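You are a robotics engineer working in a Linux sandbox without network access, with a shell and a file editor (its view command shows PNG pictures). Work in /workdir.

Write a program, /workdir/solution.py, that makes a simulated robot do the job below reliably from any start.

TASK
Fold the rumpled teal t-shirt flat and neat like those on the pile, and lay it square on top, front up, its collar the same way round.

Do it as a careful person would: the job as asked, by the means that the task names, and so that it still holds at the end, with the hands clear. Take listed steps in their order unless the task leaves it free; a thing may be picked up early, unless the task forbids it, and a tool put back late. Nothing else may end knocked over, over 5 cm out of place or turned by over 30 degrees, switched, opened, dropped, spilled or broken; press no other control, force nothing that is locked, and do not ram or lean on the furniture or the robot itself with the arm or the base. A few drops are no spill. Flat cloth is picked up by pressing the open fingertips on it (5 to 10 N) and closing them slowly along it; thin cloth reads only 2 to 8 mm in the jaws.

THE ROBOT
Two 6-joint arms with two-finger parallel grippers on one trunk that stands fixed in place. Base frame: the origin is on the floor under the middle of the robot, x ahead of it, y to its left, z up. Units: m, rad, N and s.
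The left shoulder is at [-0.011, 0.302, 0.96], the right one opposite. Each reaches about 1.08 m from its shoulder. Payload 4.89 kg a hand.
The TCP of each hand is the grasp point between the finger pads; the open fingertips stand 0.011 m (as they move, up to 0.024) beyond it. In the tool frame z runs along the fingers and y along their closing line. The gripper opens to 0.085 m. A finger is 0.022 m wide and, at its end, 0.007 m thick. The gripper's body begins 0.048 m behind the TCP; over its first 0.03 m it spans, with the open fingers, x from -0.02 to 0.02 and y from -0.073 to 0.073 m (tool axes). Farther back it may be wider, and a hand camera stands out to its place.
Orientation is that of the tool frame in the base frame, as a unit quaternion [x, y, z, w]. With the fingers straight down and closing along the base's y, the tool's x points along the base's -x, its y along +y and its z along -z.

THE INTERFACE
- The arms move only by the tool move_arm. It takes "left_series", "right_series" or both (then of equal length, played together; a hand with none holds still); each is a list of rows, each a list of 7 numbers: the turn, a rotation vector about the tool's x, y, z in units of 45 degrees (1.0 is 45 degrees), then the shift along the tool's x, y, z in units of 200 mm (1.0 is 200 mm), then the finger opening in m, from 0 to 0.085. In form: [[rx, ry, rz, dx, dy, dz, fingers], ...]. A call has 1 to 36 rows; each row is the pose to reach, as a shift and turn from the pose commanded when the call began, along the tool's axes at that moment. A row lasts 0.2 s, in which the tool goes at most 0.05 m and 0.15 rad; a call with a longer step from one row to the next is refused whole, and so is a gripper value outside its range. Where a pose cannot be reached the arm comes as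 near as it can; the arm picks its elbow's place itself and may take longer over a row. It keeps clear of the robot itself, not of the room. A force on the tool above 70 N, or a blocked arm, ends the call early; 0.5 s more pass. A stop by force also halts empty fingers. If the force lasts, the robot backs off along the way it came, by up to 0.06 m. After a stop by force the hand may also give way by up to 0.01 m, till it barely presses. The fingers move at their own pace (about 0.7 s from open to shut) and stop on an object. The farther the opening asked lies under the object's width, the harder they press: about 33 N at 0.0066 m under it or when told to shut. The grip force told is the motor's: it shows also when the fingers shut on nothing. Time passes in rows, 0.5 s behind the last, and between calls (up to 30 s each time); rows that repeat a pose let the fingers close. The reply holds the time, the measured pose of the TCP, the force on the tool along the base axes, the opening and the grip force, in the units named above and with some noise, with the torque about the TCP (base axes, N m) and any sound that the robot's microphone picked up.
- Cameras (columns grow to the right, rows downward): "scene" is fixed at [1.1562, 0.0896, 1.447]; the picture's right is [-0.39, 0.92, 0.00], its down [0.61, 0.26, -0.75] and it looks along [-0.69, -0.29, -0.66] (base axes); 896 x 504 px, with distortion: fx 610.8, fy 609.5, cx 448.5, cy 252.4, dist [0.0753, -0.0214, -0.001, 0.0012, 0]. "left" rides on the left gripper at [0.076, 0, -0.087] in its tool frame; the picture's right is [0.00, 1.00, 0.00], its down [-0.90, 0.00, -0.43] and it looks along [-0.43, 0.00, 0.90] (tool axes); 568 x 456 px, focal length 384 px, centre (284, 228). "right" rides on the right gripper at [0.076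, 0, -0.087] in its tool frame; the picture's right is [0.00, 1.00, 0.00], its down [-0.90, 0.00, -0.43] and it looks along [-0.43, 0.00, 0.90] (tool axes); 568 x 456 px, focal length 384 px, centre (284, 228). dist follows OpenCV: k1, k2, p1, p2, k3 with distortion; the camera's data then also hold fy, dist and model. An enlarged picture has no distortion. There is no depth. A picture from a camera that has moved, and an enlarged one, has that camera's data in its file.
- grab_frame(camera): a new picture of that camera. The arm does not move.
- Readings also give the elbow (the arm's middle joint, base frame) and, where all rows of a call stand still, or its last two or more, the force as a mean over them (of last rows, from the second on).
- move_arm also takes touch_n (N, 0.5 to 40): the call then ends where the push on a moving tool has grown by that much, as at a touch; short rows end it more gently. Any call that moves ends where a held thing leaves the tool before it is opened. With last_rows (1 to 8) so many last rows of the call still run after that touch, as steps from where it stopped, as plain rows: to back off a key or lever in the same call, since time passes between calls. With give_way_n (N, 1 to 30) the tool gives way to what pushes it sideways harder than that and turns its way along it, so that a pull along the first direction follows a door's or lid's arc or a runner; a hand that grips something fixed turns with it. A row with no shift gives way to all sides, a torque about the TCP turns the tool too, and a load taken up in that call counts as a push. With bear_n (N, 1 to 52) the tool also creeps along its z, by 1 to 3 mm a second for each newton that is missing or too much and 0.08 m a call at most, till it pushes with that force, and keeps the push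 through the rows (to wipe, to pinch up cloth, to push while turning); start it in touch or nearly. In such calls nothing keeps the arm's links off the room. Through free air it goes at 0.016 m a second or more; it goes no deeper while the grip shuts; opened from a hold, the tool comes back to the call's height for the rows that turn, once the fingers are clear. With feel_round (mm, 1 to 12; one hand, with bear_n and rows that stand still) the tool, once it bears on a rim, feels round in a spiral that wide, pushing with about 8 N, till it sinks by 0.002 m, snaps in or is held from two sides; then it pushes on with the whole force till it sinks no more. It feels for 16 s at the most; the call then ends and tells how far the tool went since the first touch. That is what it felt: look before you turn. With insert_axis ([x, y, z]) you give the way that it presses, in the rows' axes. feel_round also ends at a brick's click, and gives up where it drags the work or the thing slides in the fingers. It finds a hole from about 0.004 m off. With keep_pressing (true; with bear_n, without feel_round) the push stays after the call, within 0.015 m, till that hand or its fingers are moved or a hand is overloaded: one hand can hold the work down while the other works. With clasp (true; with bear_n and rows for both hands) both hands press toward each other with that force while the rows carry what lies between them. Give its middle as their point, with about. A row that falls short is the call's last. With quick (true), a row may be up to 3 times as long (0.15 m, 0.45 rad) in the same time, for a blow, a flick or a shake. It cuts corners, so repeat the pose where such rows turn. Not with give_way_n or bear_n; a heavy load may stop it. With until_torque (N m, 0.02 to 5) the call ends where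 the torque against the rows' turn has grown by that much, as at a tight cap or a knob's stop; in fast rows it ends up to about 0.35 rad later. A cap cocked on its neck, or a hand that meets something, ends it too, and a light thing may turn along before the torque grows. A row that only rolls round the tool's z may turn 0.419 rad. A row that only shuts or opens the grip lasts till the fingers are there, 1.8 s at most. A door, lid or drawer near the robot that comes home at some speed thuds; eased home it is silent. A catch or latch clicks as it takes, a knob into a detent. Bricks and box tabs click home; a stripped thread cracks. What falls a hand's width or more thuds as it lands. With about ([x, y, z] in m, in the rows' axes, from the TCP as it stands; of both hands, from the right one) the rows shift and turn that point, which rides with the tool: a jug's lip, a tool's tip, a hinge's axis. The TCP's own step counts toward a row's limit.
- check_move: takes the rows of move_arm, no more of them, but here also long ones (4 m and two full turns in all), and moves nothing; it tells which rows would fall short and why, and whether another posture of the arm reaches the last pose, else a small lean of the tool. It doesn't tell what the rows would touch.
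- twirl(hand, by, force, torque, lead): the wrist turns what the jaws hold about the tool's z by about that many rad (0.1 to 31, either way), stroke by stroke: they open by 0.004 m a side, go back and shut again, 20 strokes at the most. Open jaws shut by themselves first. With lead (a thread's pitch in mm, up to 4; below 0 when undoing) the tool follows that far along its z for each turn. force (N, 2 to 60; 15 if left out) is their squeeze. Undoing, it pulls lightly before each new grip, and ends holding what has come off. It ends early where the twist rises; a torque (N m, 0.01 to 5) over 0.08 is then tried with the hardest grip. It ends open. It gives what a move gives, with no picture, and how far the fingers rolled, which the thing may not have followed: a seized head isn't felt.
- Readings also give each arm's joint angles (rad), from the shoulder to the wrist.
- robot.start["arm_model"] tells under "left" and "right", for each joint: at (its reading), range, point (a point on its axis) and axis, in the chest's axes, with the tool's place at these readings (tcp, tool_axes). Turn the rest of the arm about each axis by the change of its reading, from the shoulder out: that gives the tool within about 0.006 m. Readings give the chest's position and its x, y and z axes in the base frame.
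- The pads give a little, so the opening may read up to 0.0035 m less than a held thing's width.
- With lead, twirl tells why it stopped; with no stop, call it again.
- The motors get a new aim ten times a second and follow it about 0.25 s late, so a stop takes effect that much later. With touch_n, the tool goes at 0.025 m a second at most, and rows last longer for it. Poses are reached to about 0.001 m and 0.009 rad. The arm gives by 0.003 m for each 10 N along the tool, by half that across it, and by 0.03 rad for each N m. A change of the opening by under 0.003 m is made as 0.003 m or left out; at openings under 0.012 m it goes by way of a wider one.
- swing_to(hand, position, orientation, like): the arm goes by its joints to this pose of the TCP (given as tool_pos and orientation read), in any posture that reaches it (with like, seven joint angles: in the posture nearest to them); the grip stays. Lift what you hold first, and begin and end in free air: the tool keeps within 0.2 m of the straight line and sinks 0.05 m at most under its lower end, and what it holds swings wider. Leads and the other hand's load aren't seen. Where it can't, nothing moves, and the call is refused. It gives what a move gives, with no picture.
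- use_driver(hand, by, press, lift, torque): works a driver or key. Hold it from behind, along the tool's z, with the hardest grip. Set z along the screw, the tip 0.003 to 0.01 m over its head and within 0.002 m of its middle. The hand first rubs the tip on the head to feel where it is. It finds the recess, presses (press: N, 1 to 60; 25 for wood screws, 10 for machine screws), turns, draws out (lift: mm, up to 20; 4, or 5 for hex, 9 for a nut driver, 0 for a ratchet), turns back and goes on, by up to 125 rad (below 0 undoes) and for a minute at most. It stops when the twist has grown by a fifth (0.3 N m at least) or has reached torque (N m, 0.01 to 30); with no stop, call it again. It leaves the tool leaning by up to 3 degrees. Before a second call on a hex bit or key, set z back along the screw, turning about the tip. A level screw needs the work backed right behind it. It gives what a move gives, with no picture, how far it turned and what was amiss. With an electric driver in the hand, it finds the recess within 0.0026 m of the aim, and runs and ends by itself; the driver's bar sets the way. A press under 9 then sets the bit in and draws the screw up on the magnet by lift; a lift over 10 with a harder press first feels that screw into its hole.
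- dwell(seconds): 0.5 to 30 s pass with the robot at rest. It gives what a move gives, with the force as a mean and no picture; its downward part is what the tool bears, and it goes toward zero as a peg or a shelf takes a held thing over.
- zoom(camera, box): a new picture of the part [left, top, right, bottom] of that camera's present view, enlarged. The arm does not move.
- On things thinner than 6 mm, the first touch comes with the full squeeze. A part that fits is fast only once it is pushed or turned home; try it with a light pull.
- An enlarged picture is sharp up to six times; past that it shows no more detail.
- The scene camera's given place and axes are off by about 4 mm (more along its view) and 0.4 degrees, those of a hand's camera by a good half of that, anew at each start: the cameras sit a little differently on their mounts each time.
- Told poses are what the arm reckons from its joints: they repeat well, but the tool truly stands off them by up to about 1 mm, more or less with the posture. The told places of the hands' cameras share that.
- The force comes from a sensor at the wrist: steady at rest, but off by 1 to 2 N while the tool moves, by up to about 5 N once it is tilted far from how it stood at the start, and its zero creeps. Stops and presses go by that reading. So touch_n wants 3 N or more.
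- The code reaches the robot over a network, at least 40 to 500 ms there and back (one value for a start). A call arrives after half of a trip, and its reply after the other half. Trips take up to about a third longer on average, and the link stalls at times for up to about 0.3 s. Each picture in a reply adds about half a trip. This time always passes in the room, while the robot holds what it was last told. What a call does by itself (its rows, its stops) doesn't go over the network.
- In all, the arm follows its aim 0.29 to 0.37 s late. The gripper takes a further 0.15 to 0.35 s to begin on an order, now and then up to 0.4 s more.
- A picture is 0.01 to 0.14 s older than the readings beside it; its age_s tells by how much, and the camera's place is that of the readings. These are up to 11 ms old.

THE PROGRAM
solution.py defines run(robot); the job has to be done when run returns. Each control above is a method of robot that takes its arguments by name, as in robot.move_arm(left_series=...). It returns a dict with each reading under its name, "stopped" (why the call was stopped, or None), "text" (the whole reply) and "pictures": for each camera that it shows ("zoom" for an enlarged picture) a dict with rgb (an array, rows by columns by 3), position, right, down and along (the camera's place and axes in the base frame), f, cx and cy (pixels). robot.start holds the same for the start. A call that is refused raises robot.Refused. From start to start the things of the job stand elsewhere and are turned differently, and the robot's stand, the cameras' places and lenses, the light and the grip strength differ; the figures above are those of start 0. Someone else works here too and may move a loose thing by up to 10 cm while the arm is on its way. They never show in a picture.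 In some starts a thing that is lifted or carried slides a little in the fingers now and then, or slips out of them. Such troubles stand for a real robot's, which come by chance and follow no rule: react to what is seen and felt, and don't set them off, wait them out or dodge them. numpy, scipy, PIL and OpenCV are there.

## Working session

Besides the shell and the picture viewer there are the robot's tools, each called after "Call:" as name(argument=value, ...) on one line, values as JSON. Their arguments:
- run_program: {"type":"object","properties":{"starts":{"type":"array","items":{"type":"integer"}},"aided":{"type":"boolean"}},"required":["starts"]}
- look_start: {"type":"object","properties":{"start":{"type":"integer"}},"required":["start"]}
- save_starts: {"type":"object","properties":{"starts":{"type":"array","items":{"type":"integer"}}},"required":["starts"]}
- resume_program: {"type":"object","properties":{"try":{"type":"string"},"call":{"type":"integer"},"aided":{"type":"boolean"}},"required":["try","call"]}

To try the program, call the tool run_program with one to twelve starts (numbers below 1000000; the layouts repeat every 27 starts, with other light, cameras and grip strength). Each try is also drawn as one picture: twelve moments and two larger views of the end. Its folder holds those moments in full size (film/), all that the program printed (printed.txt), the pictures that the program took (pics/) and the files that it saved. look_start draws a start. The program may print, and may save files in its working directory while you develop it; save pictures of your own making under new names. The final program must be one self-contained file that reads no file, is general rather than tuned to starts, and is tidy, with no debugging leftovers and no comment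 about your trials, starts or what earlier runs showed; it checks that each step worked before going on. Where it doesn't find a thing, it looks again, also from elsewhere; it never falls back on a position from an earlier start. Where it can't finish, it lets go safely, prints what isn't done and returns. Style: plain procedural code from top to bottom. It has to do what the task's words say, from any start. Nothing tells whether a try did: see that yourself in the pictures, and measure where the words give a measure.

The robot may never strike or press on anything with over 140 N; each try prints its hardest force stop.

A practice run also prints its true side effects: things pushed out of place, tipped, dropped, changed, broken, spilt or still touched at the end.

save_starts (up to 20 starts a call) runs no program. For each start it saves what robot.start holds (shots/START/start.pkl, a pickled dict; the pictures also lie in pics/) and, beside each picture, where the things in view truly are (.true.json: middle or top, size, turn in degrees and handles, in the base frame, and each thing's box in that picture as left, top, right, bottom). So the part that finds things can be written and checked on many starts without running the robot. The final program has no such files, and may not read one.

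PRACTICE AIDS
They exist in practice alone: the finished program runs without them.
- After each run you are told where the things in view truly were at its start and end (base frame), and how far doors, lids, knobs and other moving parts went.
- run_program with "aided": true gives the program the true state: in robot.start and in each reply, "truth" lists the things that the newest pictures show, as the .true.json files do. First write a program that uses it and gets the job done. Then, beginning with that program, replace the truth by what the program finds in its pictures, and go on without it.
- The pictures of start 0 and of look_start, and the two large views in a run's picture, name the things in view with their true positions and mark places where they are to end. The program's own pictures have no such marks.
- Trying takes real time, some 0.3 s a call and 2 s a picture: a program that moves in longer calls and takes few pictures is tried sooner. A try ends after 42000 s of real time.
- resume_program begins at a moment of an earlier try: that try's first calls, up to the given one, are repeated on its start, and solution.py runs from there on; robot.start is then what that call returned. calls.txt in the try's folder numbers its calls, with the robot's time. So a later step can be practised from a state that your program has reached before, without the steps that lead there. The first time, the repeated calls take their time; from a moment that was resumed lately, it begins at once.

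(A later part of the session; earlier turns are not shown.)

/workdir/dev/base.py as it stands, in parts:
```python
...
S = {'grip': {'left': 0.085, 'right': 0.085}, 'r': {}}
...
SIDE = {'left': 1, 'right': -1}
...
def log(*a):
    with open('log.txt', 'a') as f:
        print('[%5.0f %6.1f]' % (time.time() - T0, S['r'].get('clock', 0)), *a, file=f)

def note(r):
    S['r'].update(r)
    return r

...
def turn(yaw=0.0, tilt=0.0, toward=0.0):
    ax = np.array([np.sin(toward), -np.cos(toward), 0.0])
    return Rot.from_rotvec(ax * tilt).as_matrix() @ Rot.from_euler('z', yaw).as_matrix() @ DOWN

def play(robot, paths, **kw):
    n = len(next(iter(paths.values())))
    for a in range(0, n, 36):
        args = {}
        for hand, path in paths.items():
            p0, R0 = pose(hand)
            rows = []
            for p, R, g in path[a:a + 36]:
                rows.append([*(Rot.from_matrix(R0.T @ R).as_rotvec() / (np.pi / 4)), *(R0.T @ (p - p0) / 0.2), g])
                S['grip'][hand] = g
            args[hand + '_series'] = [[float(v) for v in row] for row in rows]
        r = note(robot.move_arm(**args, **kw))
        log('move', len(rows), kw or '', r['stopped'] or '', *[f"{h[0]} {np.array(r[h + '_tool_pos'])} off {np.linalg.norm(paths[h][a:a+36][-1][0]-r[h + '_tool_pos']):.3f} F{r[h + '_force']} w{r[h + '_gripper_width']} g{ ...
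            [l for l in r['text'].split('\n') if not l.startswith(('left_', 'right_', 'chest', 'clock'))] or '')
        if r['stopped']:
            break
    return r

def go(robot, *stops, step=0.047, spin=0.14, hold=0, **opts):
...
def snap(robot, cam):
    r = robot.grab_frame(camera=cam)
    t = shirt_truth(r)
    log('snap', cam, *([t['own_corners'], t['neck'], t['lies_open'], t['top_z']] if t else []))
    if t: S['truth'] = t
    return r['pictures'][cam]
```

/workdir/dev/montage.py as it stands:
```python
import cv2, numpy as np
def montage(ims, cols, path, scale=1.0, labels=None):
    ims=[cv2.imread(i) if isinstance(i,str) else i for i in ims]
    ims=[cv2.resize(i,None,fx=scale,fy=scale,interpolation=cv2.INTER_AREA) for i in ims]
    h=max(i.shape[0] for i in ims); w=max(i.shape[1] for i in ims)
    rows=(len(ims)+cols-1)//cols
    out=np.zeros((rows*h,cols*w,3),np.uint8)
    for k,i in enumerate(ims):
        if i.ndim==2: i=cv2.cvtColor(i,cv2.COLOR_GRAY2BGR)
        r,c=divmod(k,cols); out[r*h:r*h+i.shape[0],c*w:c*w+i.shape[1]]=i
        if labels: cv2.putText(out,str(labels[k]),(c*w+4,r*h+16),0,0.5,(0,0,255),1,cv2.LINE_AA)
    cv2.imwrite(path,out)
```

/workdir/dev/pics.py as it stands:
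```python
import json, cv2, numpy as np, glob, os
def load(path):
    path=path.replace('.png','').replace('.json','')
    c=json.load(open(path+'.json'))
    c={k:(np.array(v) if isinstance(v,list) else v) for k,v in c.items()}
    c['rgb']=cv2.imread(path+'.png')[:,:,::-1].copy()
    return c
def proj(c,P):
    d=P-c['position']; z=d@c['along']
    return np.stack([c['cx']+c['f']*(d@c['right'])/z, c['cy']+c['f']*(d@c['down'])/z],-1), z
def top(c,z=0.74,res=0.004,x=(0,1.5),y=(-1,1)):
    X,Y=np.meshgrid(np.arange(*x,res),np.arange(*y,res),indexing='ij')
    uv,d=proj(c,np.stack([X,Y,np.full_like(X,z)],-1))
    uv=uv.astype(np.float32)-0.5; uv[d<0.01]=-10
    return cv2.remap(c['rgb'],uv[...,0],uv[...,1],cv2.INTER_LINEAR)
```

Call:
run_program(starts=[3,9,13,11,15,16], aided=true)

```text
start 3: the program ran to its end; ended at 45 s after 19 calls; force stops 0; side effects: none; picture: runs/006_start3/film.png
truly, at the start (base frame, m): rumpled teal t-shirt middle [0.518, -0.379, 0.783], its own corners (two of the hem, then the upper outer ends) [[0.389, -0.349, 0.745], [0.544, -0.372, 0.747], [0.405, -0.473, 0.742], [0.449, -0.303, 0.741]], the middle of its top edge [0.647, -0.439, 0.746], 14% lying open
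truly, at the end (base frame, m): rumpled teal t-shirt middle [0.726, -0.109, 0.747], its own corners (two of the hem, then the upper outer ends) [[0.84, 0.267, 0.765], [0.577, -0.032, 0.764], [0.837, -0.415, 0.766], [0.505, 0.023, 0.741]], the middle of its top edge [0.565, -0.322, 0.742], 60% lying open

start 9: the program ran to its end; ended at 44 s after 20 calls; force stops 0; side effects: none; picture: runs/006_start9/film.png
truly, at the start (base frame, m): rumpled teal t-shirt middle [0.541, -0.276, 0.783], its own corners (two of the hem, then the upper outer ends) [[0.414, -0.24, 0.745], [0.568, -0.271, 0.747], [0.424, -0.365, 0.742], [0.477, -0.197, 0.741]], the middle of its top edge [0.667, -0.343, 0.746], 14% lying open
truly, at the end (base frame, m): rumpled teal t-shirt middle [0.516, -0.391, 0.759], its own corners (two of the hem, then the upper outer ends) [[0.86, -0.45, 0.755], [0.506, -0.513, 0.781], [0.614, -0.367, 0.741], [0.333, -0.361, 0.769]], the middle of its top edge [0.431, -0.255, 0.742], 30% lying open

start 13: the program ran to its end; ended at 36 s after 19 calls; force stops 0; side effects: none; picture: runs/006_start13/film.png
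truly, at the start (base frame, m): rumpled teal t-shirt middle [0.543, -0.272, 0.783], its own corners (two of the hem, then the upper outer ends) [[0.411, -0.283, 0.745], [0.566, -0.257, 0.747], [0.465, -0.396, 0.742], [0.454, -0.221, 0.741]], the middle of its top edge [0.684, -0.29, 0.746], 14% lying open
truly, at the end (base frame, m): rumpled teal t-shirt middle [0.536, -0.41, 0.79], its own corners (two of the hem, then the upper outer ends) [[0.414, -0.337, 0.742], [0.455, -0.442, 0.749], [0.557, -0.504, 0.815], [0.62, -0.409, 0.741]], the middle of its top edge [0.444, -0.467, 0.77], 10% lying open

start 11: the program ran to its end; ended at 17 s after 10 calls; force stops 0; side effects: shirt is still touched; picture: runs/006_start11/film.png
truly, at the start (base frame, m): rumpled teal t-shirt middle [0.589, -0.329, 0.783], its own corners (two of the hem, then the upper outer ends) [[0.459, -0.307, 0.745], [0.615, -0.32, 0.747], [0.482, -0.43, 0.742], [0.515, -0.257, 0.741]], the middle of its top edge [0.721, -0.381, 0.746], 14% lying open
truly, at the end (base frame, m): rumpled teal t-shirt middle [0.591, -0.198, 1.429], its own corners (two of the hem, then the upper outer ends) [[0.572, -0.192, 1.698], [0.56, -0.205, 1.364], [0.601, -0.215, 1.039], [0.577, -0.142, 1.669]], the middle of its top edge [0.554, -0.212, 1.331], 7% lying open; folded teal t-shirt middle [0.613, 0.436, 0.769], turned -89.0 degrees; folded teal t-shirt middle [0.631, 0.441, 0.749], turned -91.0 degrees

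start 15: the program ran to its end; ended at 20 s after 10 calls; force stops 0; side effects: shirt is still touched; picture: runs/006_start15/film.png
truly, at the start (base frame, m): rumpled teal t-shirt middle [0.525, -0.324, 0.783], its own corners (two of the hem, then the upper outer ends) [[0.393, -0.321, 0.745], [0.549, -0.311, 0.747], [0.435, -0.439, 0.742], [0.442, -0.264, 0.741]], the middle of its top edge [0.664, -0.355, 0.746], 14% lying open
truly, at the end (base frame, m): rumpled teal t-shirt middle [0.585, -0.181, 1.38], its own corners (two of the hem, then the upper outer ends) [[0.503, -0.195, 1.037], [0.64, -0.197, 1.26], [0.559, -0.19, 1.691], [0.657, -0.204, 1.103]], the middle of its top edge [0.521, -0.228, 1.425], 7% lying open

start 16: the program ran to its end; ended at 20 s after 10 calls; force stops 0; side effects: shirt is still touched; picture: runs/006_start16/film.png
truly, at the start (base frame, m): rumpled teal t-shirt middle [0.564, -0.337, 0.783], its own corners (two of the hem, then the upper outer ends) [[0.433, -0.351, 0.745], [0.586, -0.322, 0.747], [0.488, -0.463, 0.742], [0.474, -0.288, 0.741]], the middle of its top edge [0.705, -0.352, 0.746], 14% lying open
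truly, at the end (base frame, m): rumpled teal t-shirt middle [0.633, -0.188, 1.562], its own corners (two of the hem, then the upper outer ends) [[0.625, -0.224, 1.511], [0.615, -0.266, 1.313], [0.699, -0.163, 1.301], [0.597, -0.184, 1.637]], the middle of its top edge [0.658, -0.159, 1.458], 8% lying open; folded teal t-shirt middle [0.563, 0.436, 0.769], turned -89.0 degrees; folded teal t-shirt middle [0.581, 0.441, 0.749], turned -91.0 degrees
```

```bash
cd /workdir; for s in 3 9 13; do echo == $s; cut -c1-260 runs/006_start$s/log.txt | head -16; done; for s in 11 15 16; do echo == $s; cut -c1-260 runs/006_start$s/log.txt | head -4; done; python3 -c "
import sys; sys.path.insert(0,'dev')
from montage import *; from pics import *
ims=[sorted(glob.glob(f'runs/006_start{s}/pics/*{c}.png'))[-1] for s,c in [(3,'right'),(3,'left'),(9,'right')]]
ims+=[cv2.imread(f)[::-1,::-1] for s in (11,15,16) for f in sorted(glob.glob(f'runs/006_start{s}/pics/*left.png'))[1:2]]
montage(ims,3,'view/a.png',1)
"
```

```text
== 3
[   11    1.6] move 4 {'quick': True}  r [ 0.425 -0.473  0.776] off 0.001 F[0.1, -0.2, 0.1] w0.0503 g0.0 ["right joints allow a turn about the tool's z of: [3.491, -2.443]"]
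[   58    3.2] move 1 {'touch_n': 4} stopped in row 1 (right hand): the force on the tool changed by as much as was asked; the commanded pose now lies on the row's line, as far along as the tool got r [ 0.425 -0.473  0.764] off 0.014 F[-0.6, 0.2, 2.6] w0.0503 
[  300   11.2] move 7 {'bear_n': 7}  r [ 0.425 -0.473  0.767] off 0.003 F[-0.7, 0.4, 6.2] w0.0083 g4.1 ["right joints allow a turn about the tool's z of: [3.491, -2.443]"]
[  368   13.4] move 3   r [ 0.424 -0.553  0.818] off 0.002 F[0.0, 0.8, -0.2] w0.0053 g30.8 ["right joints allow a turn about the tool's z of: [3.665, -2.269]"]
[  449   15.6] move 7 {'quick': True}  l [ 0.409 -0.354  0.775] off 0.000 F[-0.4, -0.4, 1.2] w0.0503 g0.2 ["left joints allow a turn about the tool's z of: [3.665, -2.269]"]
[  506   17.2] move 1 {'touch_n': 4} stopped in row 1 (left hand): the force on the tool changed by as much as was asked; the commanded pose now lies on the row's line, as far along as the tool got l [ 0.409 -0.354  0.767] off 0.017 F[-0.9, -0.2, 3.3] w0.0503 
[  630   20.6] move 7 {'bear_n': 7}  l [ 0.409 -0.354  0.765] off 0.002 F[-0.4, 0.7, 6.6] w0.0041 g32.8 ["left joints allow a turn about the tool's z of: [3.665, -2.269]"]
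[  759   24.7] move 16   l [0.504 0.051 1.297] off 0.005 F[1.6, -1.4, 0.1] w0.0041 g32.9 r [ 0.5   -0.25   1.299] off 0.001 F[0.1, -0.2, -1.5] w0.0053 g30.1 ["left joints allow a turn about the tool's z of: [3.316, -2.793]", "right joints allow a turn about th
[  767   24.7] snap scene [[0.489, 0.037, 1.276], [0.44, -0.03, 0.883], [0.48, -0.244, 1.279], [0.525, 0.006, 0.741]] [0.5, -0.266, 0.948] 0.13 1.303
[  820   27.0] move 6   l [0.499 0.239 1.448] off 0.002 F[0.9, -1.7, 0.4] w0.0041 g32.2 r [ 0.5   -0.241  1.45 ] off 0.001 F[0.4, 0.0, -1.2] w0.0053 g30.4 ["left joints allow a turn about the tool's z of: [2.793, -3.316]", "right joints allow a turn about the 
[  825   27.0] snap scene [[0.485, 0.225, 1.427], [0.436, 0.055, 1.064], [0.48, -0.234, 1.43], [0.525, 0.098, 0.911]] [0.503, -0.216, 1.096] 0.17 1.454
[  963   34.2] move 4 {'touch_n': 4}  l [0.5   0.391 1.45 ] off 0.001 F[0.7, -2.0, 0.3] w0.0041 g32.2 r [ 0.5   -0.289  1.45 ] off 0.001 F[0.1, 0.8, -1.0] w0.0053 g30.5 ["left joints allow a turn about the tool's z of: [2.443, -3.665]", "right joints allow a t
[  965   34.2] snap scene [[0.486, 0.376, 1.429], [0.489, 0.097, 1.128], [0.48, -0.283, 1.429], [0.528, 0.15, 0.957]] [0.508, -0.186, 1.107] 0.13 1.455
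[  968   34.2] snap left [[0.486, 0.376, 1.429], [0.489, 0.096, 1.128], [0.48, -0.283, 1.429], [0.528, 0.15, 0.957]] [0.508, -0.187, 1.107] 0.13 1.455
[ 1017   40.6] move 24   l [0.847 0.248 0.789] off 0.003 F[-0.8, -1.8, 0.9] w0.0036 g32.7 r [ 0.85  -0.419  0.789] off 0.001 F[-0.5, 0.1, -0.2] w0.0053 g29.8 ["left joints allow a turn about the tool's z of: [2.967, -2.967]", "right joints allow a turn about t
[ 1030   42.3] move 1   l [0.851 0.251 0.791] off 0.002 F[-0.8, -0.6, 0.7] w0.0597 g0.1 r [ 0.85 -0.42  0.79] off 0.001 F[-0.3, 0.2, 0.1] w0.06 g0.1 ["left joints allow a turn about the tool's z of: [2.967, -2.967]", "right joints allow a turn about the tool's
== 9
[    1    1.2] move 2   r [ 0.42 -0.45  1.1 ] off 0.000 F[-0.2, 0.1, -0.1] w0.0851 g0.0 ["right joints allow a turn about the tool's z of: [3.491, -2.443]"]
[   14    3.4] move 6 {'quick': True}  r [ 0.433 -0.247  0.774] off 0.001 F[0.2, -0.1, 0.7] w0.0504 g0.1 ["right joints allow a turn about the tool's z of: [2.618, -3.316]"]
[   48    4.5] move 1   r [ 0.434 -0.245  0.765] off 0.003 F[0.8, 0.1, 8.6] w0.0508 g2.1 ["right joints allow a turn about the tool's z of: [2.618, -3.316]"]
[  167    8.5] move 5   r [ 0.433 -0.245  0.767] off 0.003 F[0.3, -0.6, 6.2] w0.0035 g37.1 ["right joints allow a turn about the tool's z of: [2.618, -3.316]"]
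[  214   10.0] move 3   r [ 0.432 -0.326  0.814] off 0.006 F[-0.3, 0.3, -0.2] w0.0035 g37.2 ["right joints allow a turn about the tool's z of: [2.793, -3.142]"]
[  284   12.2] move 6 {'quick': True}  l [ 0.489 -0.212  0.775] off 0.000 F[0.3, -0.3, 1.8] w0.0504 g1.0 ["left joints allow a turn about the tool's z of: [2.967, -3.142]"]
[  375   14.3] move 1   l [ 0.491 -0.213  0.767] off 0.006 F[-0.4, 1.2, 13.4] w0.0517 g5.1 ["left joints allow a turn about the tool's z of: [2.967, -3.142]"]
[  502   16.9] move 5   l [ 0.491 -0.214  0.771] off 0.007 F[1.4, 0.6, 25.7] w0.0092 g37.2 ["left joints allow a turn about the tool's z of: [2.967, -3.142]"]
[  665   20.8] move 14   l [0.503 0.045 1.291] off 0.011 F[-0.3, -2.1, -2.0] w0.0084 g35.0 r [ 0.5   -0.248  1.3  ] off 0.002 F[-0.2, 2.6, -0.6] w0.0035 g37.4 ["left joints allow a turn about the tool's z of: [3.316, -2.793]", "right joints allow a turn about 
[  679   20.8] snap scene [[0.484, -0.24, 1.276], [0.536, -0.118, 0.889], [0.563, 0.02, 0.83], [0.479, 0.018, 1.249]] [0.508, 0.033, 0.988] 0.09 1.307
[  759   23.8] move 6  stopped in row 6 (left hand): the held thing left the tool; the commanded pose is now the measured one l [0.5   0.239 1.451] off 0.001 F[0.8, 0.4, -0.6] w0.0 g0.0 r [ 0.501 -0.241  1.449] off 0.002 F[-0.4, 0.1, -0.9] w0.0033 g36.7 ["left
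[  765   23.8] snap scene [[0.486, -0.234, 1.425], [0.48, -0.334, 1.006], [0.617, -0.392, 0.742], [0.467, -0.319, 0.885]] [0.487, -0.301, 0.745] 0.09 1.442
[  876   31.2] move 4 {'touch_n': 4}  l [0.5   0.389 1.45 ] off 0.001 F[0.9, -0.4, -0.2] w0.0 g0.1 r [ 0.5  -0.29  1.45] off 0.000 F[-0.1, 1.3, -0.6] w0.0033 g36.9 ["left joints allow a turn about the tool's z of: [2.443, -3.665]", "right joints allow a turn a
[  881   31.2] snap scene [[0.485, -0.283, 1.426], [0.459, -0.315, 1.0], [0.611, -0.28, 0.741], [0.436, -0.272, 0.882]] [0.536, -0.159, 0.742] 0.08 1.443
[  888   31.2] snap left [[0.485, -0.282, 1.426], [0.46, -0.314, 1.0], [0.611, -0.28, 0.741], [0.437, -0.269, 0.882]] [0.536, -0.159, 0.742] 0.08 1.443
[  966   37.9] move 24   l [0.85  0.248 0.79 ] off 0.001 F[0.7, 0.1, -0.1] w0.0 g0.0 r [ 0.851 -0.421  0.791] off 0.002 F[-0.5, 0.0, 0.4] w0.0033 g36.3 ["left joints allow a turn about the tool's z of: [2.967, -2.967]", "right joints allow a turn about the too
== 13
[   11    1.8] move 5 {'quick': True}  r [ 0.484 -0.39   0.775] off 0.001 F[0.0, 0.0, -0.1] w0.0504 g0.0 ["right joints allow a turn about the tool's z of: [3.491, -2.443]"]
[   44    2.9] move 1   r [ 0.484 -0.39   0.764] off 0.001 F[-0.6, -0.5, 5.2] w0.0504 g0.9 ["right joints allow a turn about the tool's z of: [3.491, -2.443]"]
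[  140    6.2] move 1   r [ 0.484 -0.39   0.767] off 0.003 F[-0.1, 1.3, 13.9] w0.0051 g39.9 ["right joints allow a turn about the tool's z of: [3.491, -2.443]"]
[  194    7.7] move 3   r [ 0.483 -0.471  0.816] off 0.004 F[-0.6, 0.9, -0.1] w0.0051 g39.7 ["right joints allow a turn about the tool's z of: [3.665, -2.269]"]
[  269    9.9] move 6 {'quick': True}  l [ 0.471 -0.232  0.776] off 0.001 F[0.3, 0.0, 3.0] w0.0504 g0.2 ["left joints allow a turn about the tool's z of: [3.316, -2.618]"]
[  358   11.9] move 1   l [ 0.473 -0.231  0.769] off 0.006 F[0.3, 1.9, 14.2] w0.0499 g4.4 ["left joints allow a turn about the tool's z of: [3.316, -2.618]"]
[  566   15.8] move 1   l [ 0.474 -0.232  0.772] off 0.003 F[1.1, 3.8, 21.8] w0.0109 g34.8 ["left joints allow a turn about the tool's z of: [3.316, -2.618]"]
[  717   19.5] move 14   l [0.504 0.052 1.288] off 0.013 F[0.0, 0.3, 0.2] w0.0096 g30.7 r [ 0.5   -0.252  1.3  ] off 0.002 F[0.3, -0.1, -0.6] w0.0051 g39.4 ["left joints allow a turn about the tool's z of: [3.316, -2.793]", "right joints allow a turn about the
[  729   19.5] snap scene [[0.508, 0.005, 1.061], [0.445, -0.018, 0.891], [0.479, -0.247, 1.28], [0.479, 0.036, 1.178]] [0.577, -0.064, 1.027] 0.13 1.31
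[  807   22.5] move 8  stopped in row 8 (left hand): the held thing left the tool; the commanded pose is now the measured one l [0.5   0.331 1.434] off 0.033 F[0.1, 0.6, 1.2] w0.0 g32.1 r [ 0.501 -0.349  1.436] off 0.018 F[0.0, -0.5, -1.8] w0.0051 g39.1 ["left
[  815   22.5] snap scene [[0.45, -0.482, 0.742], [0.476, -0.406, 0.935], [0.479, -0.344, 1.416], [0.648, -0.371, 0.761]] [0.483, -0.399, 1.084] 0.07 1.439
[  962   30.8] move 4 {'touch_n': 4}  l [0.499 0.481 1.446] off 0.029 F[0.3, 0.8, 1.7] w0.0 g32.6 r [ 0.499 -0.406  1.451] off 0.005 F[0.6, 0.4, -1.8] w0.0051 g39.5 ['left hand out of reach, approached as far as the arm can: row 4 (row 4: joint 3 at its end (1
[  965   30.8] snap scene [[0.42, -0.336, 0.742], [0.468, -0.409, 0.946], [0.477, -0.401, 1.431], [0.619, -0.411, 0.773]] [0.469, -0.419, 1.1] 0.07 1.455
[  970   30.8] snap left [[0.42, -0.336, 0.742], [0.467, -0.409, 0.946], [0.477, -0.401, 1.431], [0.618, -0.413, 0.773]] [0.468, -0.419, 1.1] 0.07 1.455
[  982   33.0] move 23  stopped in row 2 (right hand): the arm was blocked; the commanded pose is now the measured one l [0.486 0.479 1.446] off 0.751 F[-1.5, -0.8, 2.5] w0.0 g32.5 r [ 0.488 -0.408  1.447] off 0.750 F[1.3, 2.0, -2.3] w0.0051 g40.1 ["left joint
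[  992   34.2] move 16  stopped in row 2 (right hand): the arm was blocked; the commanded pose is now the measured one l [0.496 0.478 1.432] off 0.734 F[-0.7, -0.2, 2.3] w0.028 g0.1 r [ 0.494 -0.409  1.433] off 0.735 F[-0.1, 0.2, 0.2] w0.0467 g0.0 ["left joint
== 11
[   13    1.8] move 5 {'quick': True}  r [ 0.479 -0.309  0.776] off 0.001 F[0.3, 0.5, 1.0] w0.0504 g0.1 ["right joints allow a turn about the tool's z of: [2.793, -3.142]"]
[   51    3.2] move 1 {'touch_n': 4} stopped in row 1 (right hand): the force on the tool changed by as much as was asked; the commanded pose now lies on the row's line, as far along as the tool got r [ 0.479 -0.311  0.767] off 0.017 F[-0.3, -0.5, 3.2] w0.0504
[  156    7.2] move 7 {'bear_n': 7}  r [ 0.479 -0.31   0.766] off 0.001 F[-1.2, 0.9, 9.4] w0.004 g33.5 ["right joints allow a turn about the tool's z of: [2.793, -3.142]"]
[  322   12.9] move 25   l [0.549 0.499 1.2  ] off 0.001 F[1.1, 1.2, -2.7] w0.0851 g0.1 r [ 0.55  -0.199  1.717] off 0.003 F[-0.6, 0.6, -0.9] w0.004 g33.5 ["left joints allow a turn about the tool's z of: [0.175, -5.76]", "right joints allow a turn about the t
== 15
[   12    1.8] move 5 {'quick': True}  r [ 0.454 -0.435  0.775] off 0.001 F[0.0, 0.2, 1.0] w0.0503 g0.1 ["right joints allow a turn about the tool's z of: [3.491, -2.443]"]
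[   69    4.1] move 1   r [ 0.455 -0.435  0.763] off 0.002 F[0.1, 0.8, 7.1] w0.0511 g2.1 ["right joints allow a turn about the tool's z of: [3.491, -2.443]"]
[  203    8.4] move 5   r [ 0.455 -0.436  0.767] off 0.003 F[0.1, 0.3, 11.3] w0.0051 g41.5 ["right joints allow a turn about the tool's z of: [3.665, -2.443]"]
[  394   14.4] move 26   l [0.55 0.5  1.2 ] off 0.000 F[3.6, 2.1, -2.0] w0.085 g0.1 r [ 0.55  -0.195  1.714] off 0.008 F[-3.1, -0.4, -7.8] w0.0051 g41.9 ["left joints allow a turn about the tool's z of: [0.175, -5.76]", "right joints allow a turn about the too
== 16
[   25    2.0] move 6 {'quick': True}  r [ 0.492 -0.297  0.777] off 0.002 F[0.5, 0.0, 5.0] w0.0505 g0.3 ["right joints allow a turn about the tool's z of: [2.443, -3.491]"]
[  107    4.1] move 1   r [ 0.492 -0.297  0.769] off 0.006 F[0.5, 3.6, 19.3] w0.0539 g6.5 ["right joints allow a turn about the tool's z of: [2.443, -3.491]"]
[  266    6.8] move 1   r [ 0.494 -0.296  0.773] off 0.005 F[0.6, 3.1, 31.3] w0.0133 g26.2 ["right joints allow a turn about the tool's z of: [2.443, -3.491]"]
[  494   12.8] move 25   l [0.551 0.499 1.199] off 0.002 F[0.4, -3.2, -1.8] w0.0853 g0.0 r [ 0.565 -0.197  1.706] off 0.021 F[-1.3, -0.7, 0.4] w0.0093 g23.5 ["left joints allow a turn about the tool's z of: [0.175, -5.76]", "right joints allow a turn about the
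```

View /workdir/view/a.png

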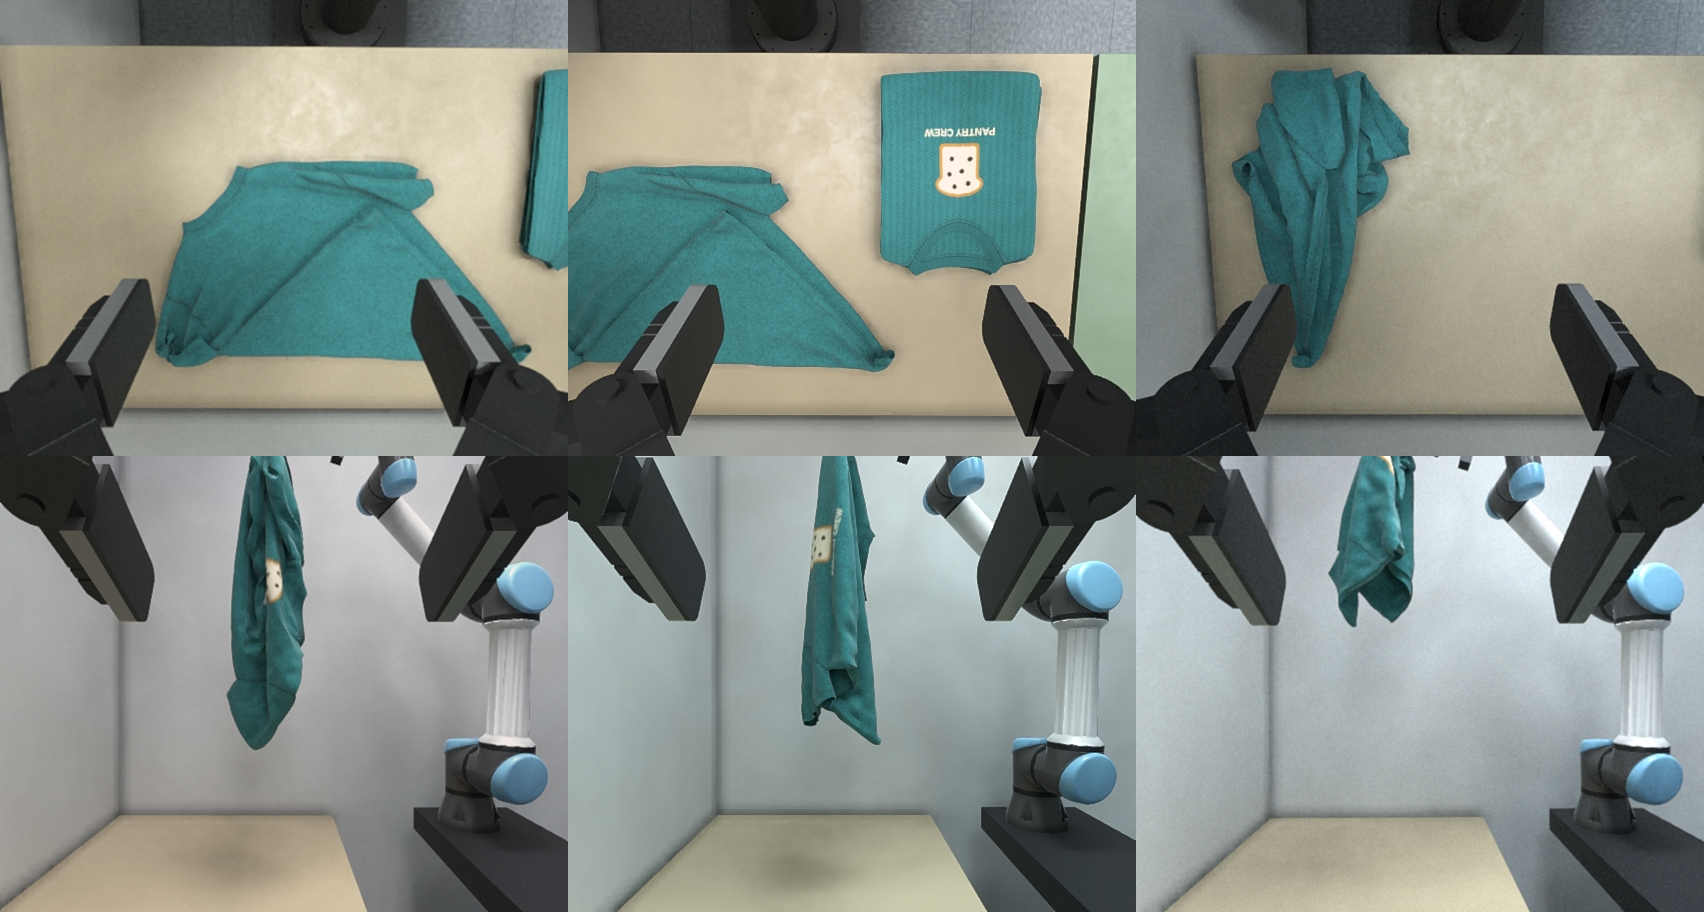

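View /workdir/runs/006_start3/film.png

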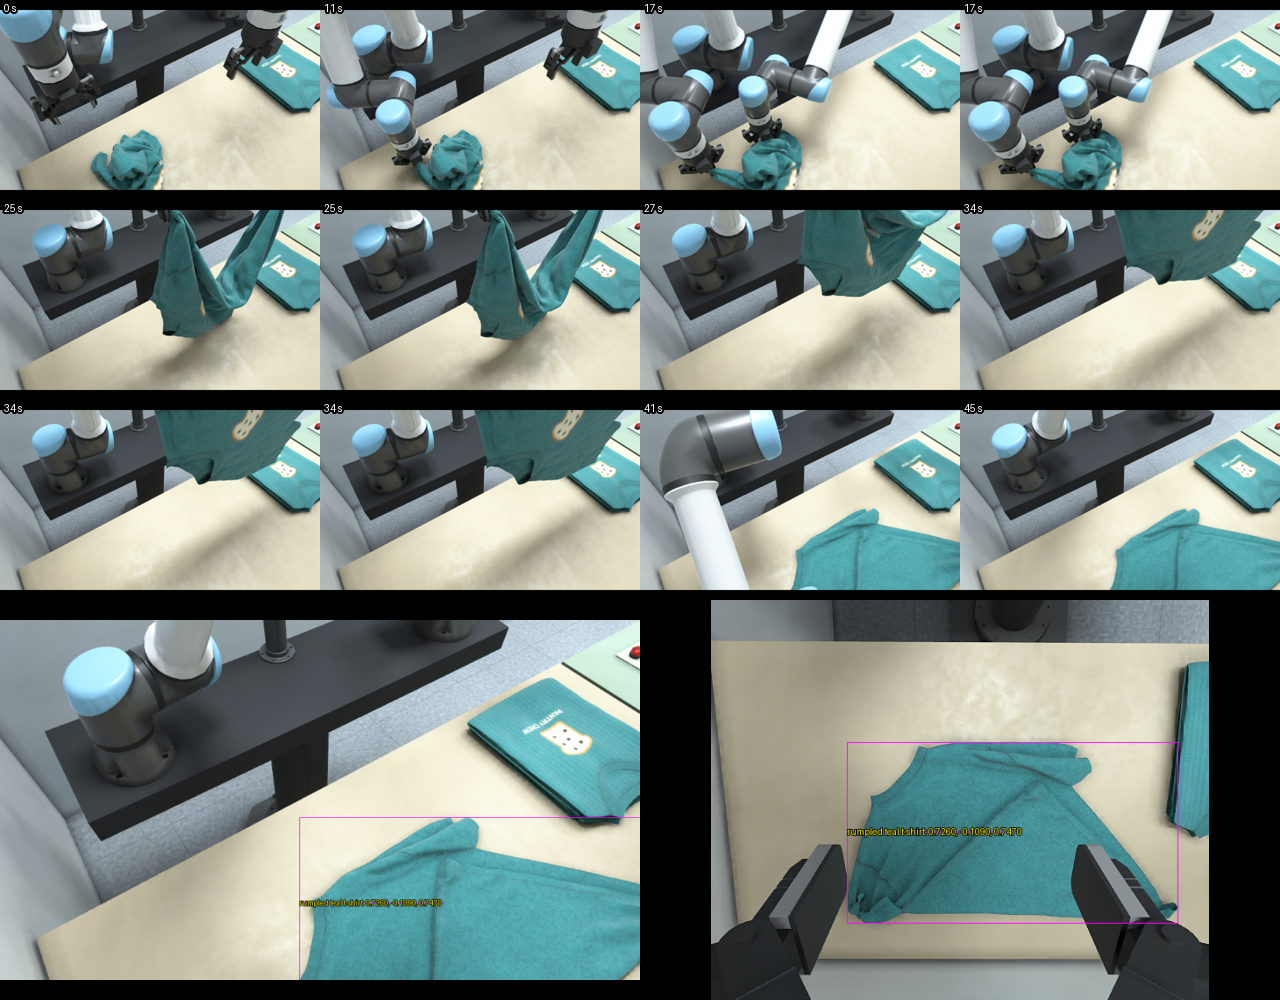

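```bash
cd /workdir && sed -i "s/if not l.startswith(('left_', 'right_', 'chest', 'clock'))\] or '')/if not l.startswith(('left_', 'right_', 'chest', 'clock', 'left joints', 'right joints', 'stopped'))] or '')/; s/kw or '', r\['stopped'\] or ''/kw or '', (r['stopped'] or '')[:75]/" dev/base.py && cat >> dev/base.py <<'E'

def proj(c, P):
    d = np.asarray(P) - c['position']; z = d @ c['along']
    return np.stack([c['cx'] + c['f'] * (d @ c['right']) / z, c['cy'] + c['f'] * (d @ c['down']) / z], -1)

def zoom_at(robot, cam, pic, P, k=4):
    u, v = proj(pic, P); w, h = 284 / k, 228 / k
    u = np.clip(u, w, 568 - w); v = np.clip(v, h, 456 - h)
    return robot.zoom(camera=cam, box=[int(u - w), int(v - h), int(u + w), int(v + h)])['pictures']['zoom']

def variant(tag):
    os.makedirs('/tmp/variants', exist_ok=True)
    for k in range(100):
        try:
            os.mkdir(f'/tmp/variants/{tag}_{k}')
            log('variant', k, time.time())
            return k
        except FileExistsError:
            pass

def begin(robot):
    note(robot.start)
    for h in SIDE:
        w = robot.start[h + '_gripper_width']
        S['grip'][h] = 0.0 if w < 0.02 else min(w, 0.085)
E
cat dev/base.py > solution.py; cat >> solution.py <<'E'

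def run(robot):
    begin(robot)
    v = variant('e2')
    look = turn(0, -0.3, 0)
    pic = snap(robot, 'left')
    C = np.array(S['truth']['own_corners'])
    if v == 0:
        zoom_at(robot, 'left', pic, C[0], 6); zoom_at(robot, 'left', pic, C[3], 4)
    pl = C[0, :2] + [-0.01, -0.015]; pr = C[3, :2] + [0.005, -0.025]
    Rl, Rr = turn(0.9), turn(np.pi / 2)
    at = lambda z, g: {'left': ([*pl, z], Rl, g), 'right': ([*pr, z], Rr, g)}
    go(robot, at(0.86, 0.04), at(0.78, 0.04), at(0.768, 0.04), at(0.7645, 0.04), quick=True)
    go(robot, at(0.7655, [0.0, 0.002][v]))
    snap(robot, 'left')
    w = [0.46, 0.43][v]; dx = [0.0, 0.11][v]
    at = lambda x, z, g=None, a=0: {'left': ([x, 0.08, z], turn(0.3), g), 'right': ([x + dx * np.sin(a), 0.08 - w, z + dx * np.cos(a)], turn(-0.3), g)}
    go(robot, {'left': ([*pl, 0.85], None, None), 'right': ([*pr, 0.85], None, None)}, at(0.45, 1.2), at(0.28, 1.38 - dx), hold=2)
    snap(robot, 'scene')
    go(robot, at(0.28, 1.3 - dx), at(0.5, 1.02 - dx, a=0.4), at(0.74 - dx, 0.83, a=1.0), at(0.88 - dx, 0.775, a=1.57))
    go(robot, at(0.88 - dx, 0.775, 0.07, a=1.57))
    go(robot, at(0.88 - dx, 0.9, 0.085, a=1.57), {'left': ([0.62, 0.1, 1.35], look, None), 'right': ([0.6, -0.22, 1.35], look, None)}, quick=True)
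    pic = snap(robot, 'right'); zoom_at(robot, 'right', pic, S['truth']['centre'], 1.3)
E
```

```text
(no output)
```

Call:
resume_program(try="runs/006_start3", call=19, aided=true)

```text
start 3: the program ran to its end; ended at 67 s after 13 calls; force stops 0; side effects: none; picture: runs/007_start3/film.png
truly, at the start (base frame, m): rumpled teal t-shirt middle [0.518, -0.379, 0.783], its own corners (two of the hem, then the upper outer ends) [[0.389, -0.349, 0.745], [0.544, -0.372, 0.747], [0.405, -0.473, 0.742], [0.449, -0.303, 0.741]], the middle of its top edge [0.647, -0.439, 0.746], 14% lying open
truly, at the end (base frame, m): rumpled teal t-shirt middle [0.597, -0.151, 0.743], its own corners (two of the hem, then the upper outer ends) [[0.876, 0.041, 0.742], [0.462, 0.153, 0.742], [0.276, -0.248, 0.661], [0.903, -0.358, 0.751]], the middle of its top edge [0.535, -0.445, 0.742], 86% lying open
```

Call:
resume_program(try="runs/006_start3", call=19, aided=true)

```text
start 3: the program ran to its end; ended at 66 s after 11 calls; force stops 0; side effects: none; picture: runs/008_start3/film.png
truly, at the start (base frame, m): rumpled teal t-shirt middle [0.518, -0.379, 0.783], its own corners (two of the hem, then the upper outer ends) [[0.389, -0.349, 0.745], [0.544, -0.372, 0.747], [0.405, -0.473, 0.742], [0.449, -0.303, 0.741]], the middle of its top edge [0.647, -0.439, 0.746], 14% lying open
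truly, at the end (base frame, m): rumpled teal t-shirt middle [0.521, 0.017, 0.756], its own corners (two of the hem, then the upper outer ends) [[0.782, 0.022, 0.742], [0.411, 0.043, 0.758], [0.695, -0.056, 0.765], [0.383, -0.101, 0.751]], the middle of its top edge [0.444, -0.186, 0.742], 34% lying open
```

```bash
cd /workdir; cut -c1-250 runs/007_start3/log.txt; cut -c1-250 runs/008_start3/log.txt | head -8; ls runs/007_start3/pics/*.png; tail -3 runs/007_start3/calls.txt; python3 -c "
import sys; sys.path.insert(0,'dev')
from montage import *; from pics import *
ims=sorted(glob.glob('runs/007_start3/pics/*zoom.png'))+sorted(glob.glob('runs/007_start3/pics/*right.png'))[-1:]
montage(ims,2,'view/a.png',1.3)
"
```

```text
[  553   45.2] variant 0 1798966564.197202
[  553   45.2] snap left [[0.84, 0.267, 0.765], [0.577, -0.032, 0.764], [0.837, -0.415, 0.766], [0.505, 0.023, 0.741]] [0.565, -0.322, 0.742] 0.6 0.779
[  561   49.1] move 8 {'quick': True}  l [0.83  0.252 0.766] off 0.002 F[-1.0, -0.2, 4.1] w0.0399 g0.2 r [ 0.507 -0.001  0.768] off 0.004 F[-1.1, -0.3, 5.0] w0.0399 g0.1 
[  577   50.8] move 1   l [0.83  0.252 0.768] off 0.002 F[-0.9, -0.2, 7.6] w0.002 g36.2 r [ 0.511 -0.002  0.768] off 0.003 F[-0.9, 0.4, 10.7] w0.002 g36.6 
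[  579   50.8] snap left [[0.835, 0.292, 0.763], [0.574, -0.033, 0.764], [0.837, -0.415, 0.766], [0.497, 0.022, 0.741]] [0.564, -0.321, 0.742] 0.61 0.779
[  617   56.7] move 24   l [0.281 0.078 1.377] off 0.004 F[0.0, -0.4, 0.4] w0.002 g36.6 r [ 0.282 -0.379  1.377] off 0.004 F[-0.1, 0.7, -0.6] w0.0015 g36.7 
[  619   56.7] snap scene [[0.309, 0.043, 1.318], [0.307, 0.144, 0.879], [0.301, -0.251, 0.685], [0.308, -0.369, 1.351]] [0.218, -0.41, 1.012] 0.09 1.361
[  648   62.1] move 21   l [0.881 0.078 0.776] off 0.002 F[-1.0, -0.8, 0.9] w0.002 g36.4 r [ 0.881 -0.383  0.776] off 0.003 F[-0.8, 0.3, -0.1] w0.0015 g37.5 
[  667   64.1] move 1   l [0.88  0.08  0.775] off 0.000 F[-0.6, -0.5, 0.4] w0.07 g0.1 r [ 0.881 -0.381  0.775] off 0.001 F[-0.5, 0.0, -0.5] w0.0704 g0.0 
[  672   66.8] move 7 {'quick': True}  l [0.719 0.092 1.179] off 0.198 F[-0.1, -0.9, 1.2] w0.0852 g0.0 r [ 0.659 -0.252  1.262] off 0.111 F[-0.1, 0.1, -0.4] w0.0852 g0.1 ['left hand out of reach, approached as far as the arm can: row 6 (row 6: joint 
[  672   66.8] snap right [[0.876, 0.041, 0.742], [0.462, 0.153, 0.742], [0.276, -0.248, 0.661], [0.903, -0.358, 0.751]] [0.535, -0.445, 0.742] 0.86 0.774
[    0   45.2] variant 1 1798966719.231092
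[    1   45.2] snap left [[0.84, 0.267, 0.765], [0.577, -0.032, 0.764], [0.837, -0.415, 0.766], [0.505, 0.023, 0.741]] [0.565, -0.322, 0.742] 0.6 0.779
[   17   48.5] move 8 {'quick': True}  l [0.83  0.252 0.767] off 0.002 F[-1.3, -0.6, 3.3] w0.0399 g0.4 r [ 0.508 -0.002  0.767] off 0.004 F[-0.8, -0.3, 5.5] w0.0399 g0.1 
[   54   50.2] move 1   l [0.83  0.252 0.767] off 0.002 F[-1.6, -1.5, 7.7] w0.0036 g5.3 r [ 0.511 -0.002  0.768] off 0.003 F[0.7, 0.5, 11.7] w0.0032 g4.7 
[   59   50.2] snap left [[0.835, 0.289, 0.765], [0.574, -0.033, 0.764], [0.837, -0.415, 0.766], [0.496, 0.023, 0.741]] [0.564, -0.321, 0.742] 0.61 0.779
[  121   54.2] move 22  stopped in row 14 (right hand): the held thing left the tool; the commanded l [0.518 0.109 1.136] off 0.275 F[0.2, 0.3, 0.2] w0.0024 g2.2 r [ 0.461 -0.288  1.225] off 0.246 F[-0.4, 0.2, -0.4] w0.002 g0.1 
[  124   54.2] snap scene [[0.584, 0.096, 1.085], [0.537, -0.023, 0.759], [0.783, -0.244, 0.764], [0.479, -0.167, 0.747]] [0.508, -0.266, 0.742] 0.35 1.12
[  198   60.3] move 25   l [0.77  0.08  0.775] off 0.000 F[-1.2, -0.5, 1.0] w0.0024 g2.7 r [ 0.88  -0.35   0.776] off 0.001 F[-0.7, 0.4, 0.2] w0.002 g0.0 
runs/007_start3/pics/025_left.png
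runs/007_start3/pics/026_left.png
runs/007_start3/pics/027_zoom.png
runs/007_start3/pics/029_zoom.png
runs/007_start3/pics/033_left.png
runs/007_start3/pics/036_scene.png
runs/007_start3/pics/041_right.png
runs/007_start3/pics/042_zoom.png
30 66.8 s move_arm
31 67.0 s grab_frame
32 67.2 s zoom
```

View /workdir/view/a.png

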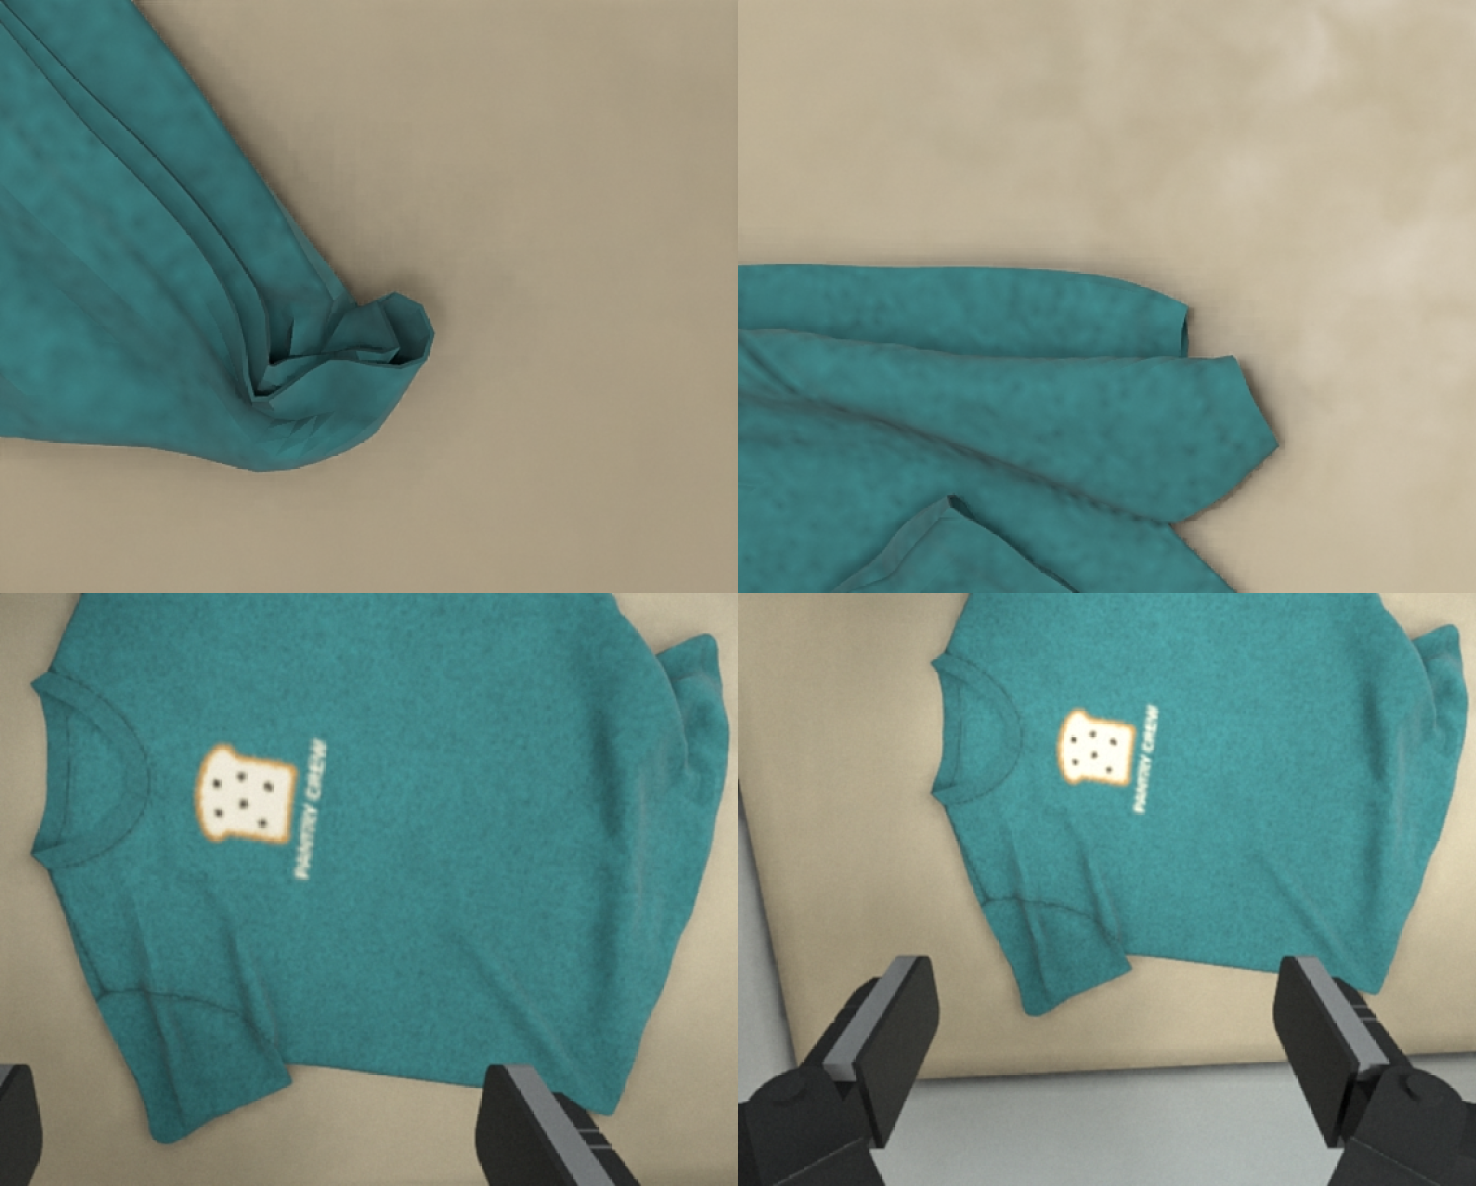

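```bash
cd /workdir && cat > dev/grid.py <<'E'
import sys; sys.path.insert(0,'/workdir/dev')
from pics import *
def grid(c,x,y,res=0.001,z=0.743):
    a=top(c,z,res,x,y)[:,:,::-1].copy()
    for gx in np.arange(np.ceil(x[0]*20),x[1]*20)/20:
        for gy in np.arange(np.ceil(y[0]*20),y[1]*20)/20: cv2.circle(a,(round((gy-y[0])/res),round((gx-x[0])/res)),1,(255,0,255),-1)
        if round(gx*20)%2==0: cv2.putText(a,'%.1f'%gx,(0,round((gx-x[0])/res)+4),0,0.4,(0,0,255))
    for gy in np.arange(np.ceil(y[0]*10),y[1]*10)/10: cv2.putText(a,'%.1f'%gy,(round((gy-y[0])/res)-12,10),0,0.4,(0,0,255))
    return a
E
python3 -c "
import sys; sys.path.insert(0,'dev')
from grid import *; from montage import *
a=grid(load('runs/007_start3/pics/041_right'),(0.3,1.0),(-0.55,0.25))
b=grid(load('runs/007_start3/pics/026_left'),(0.3,1.0),(0.15,0.65),z=0.779)
cv2.imwrite('view/a.png',np.hstack([a,b]))
"
```

```text
(no output)
```

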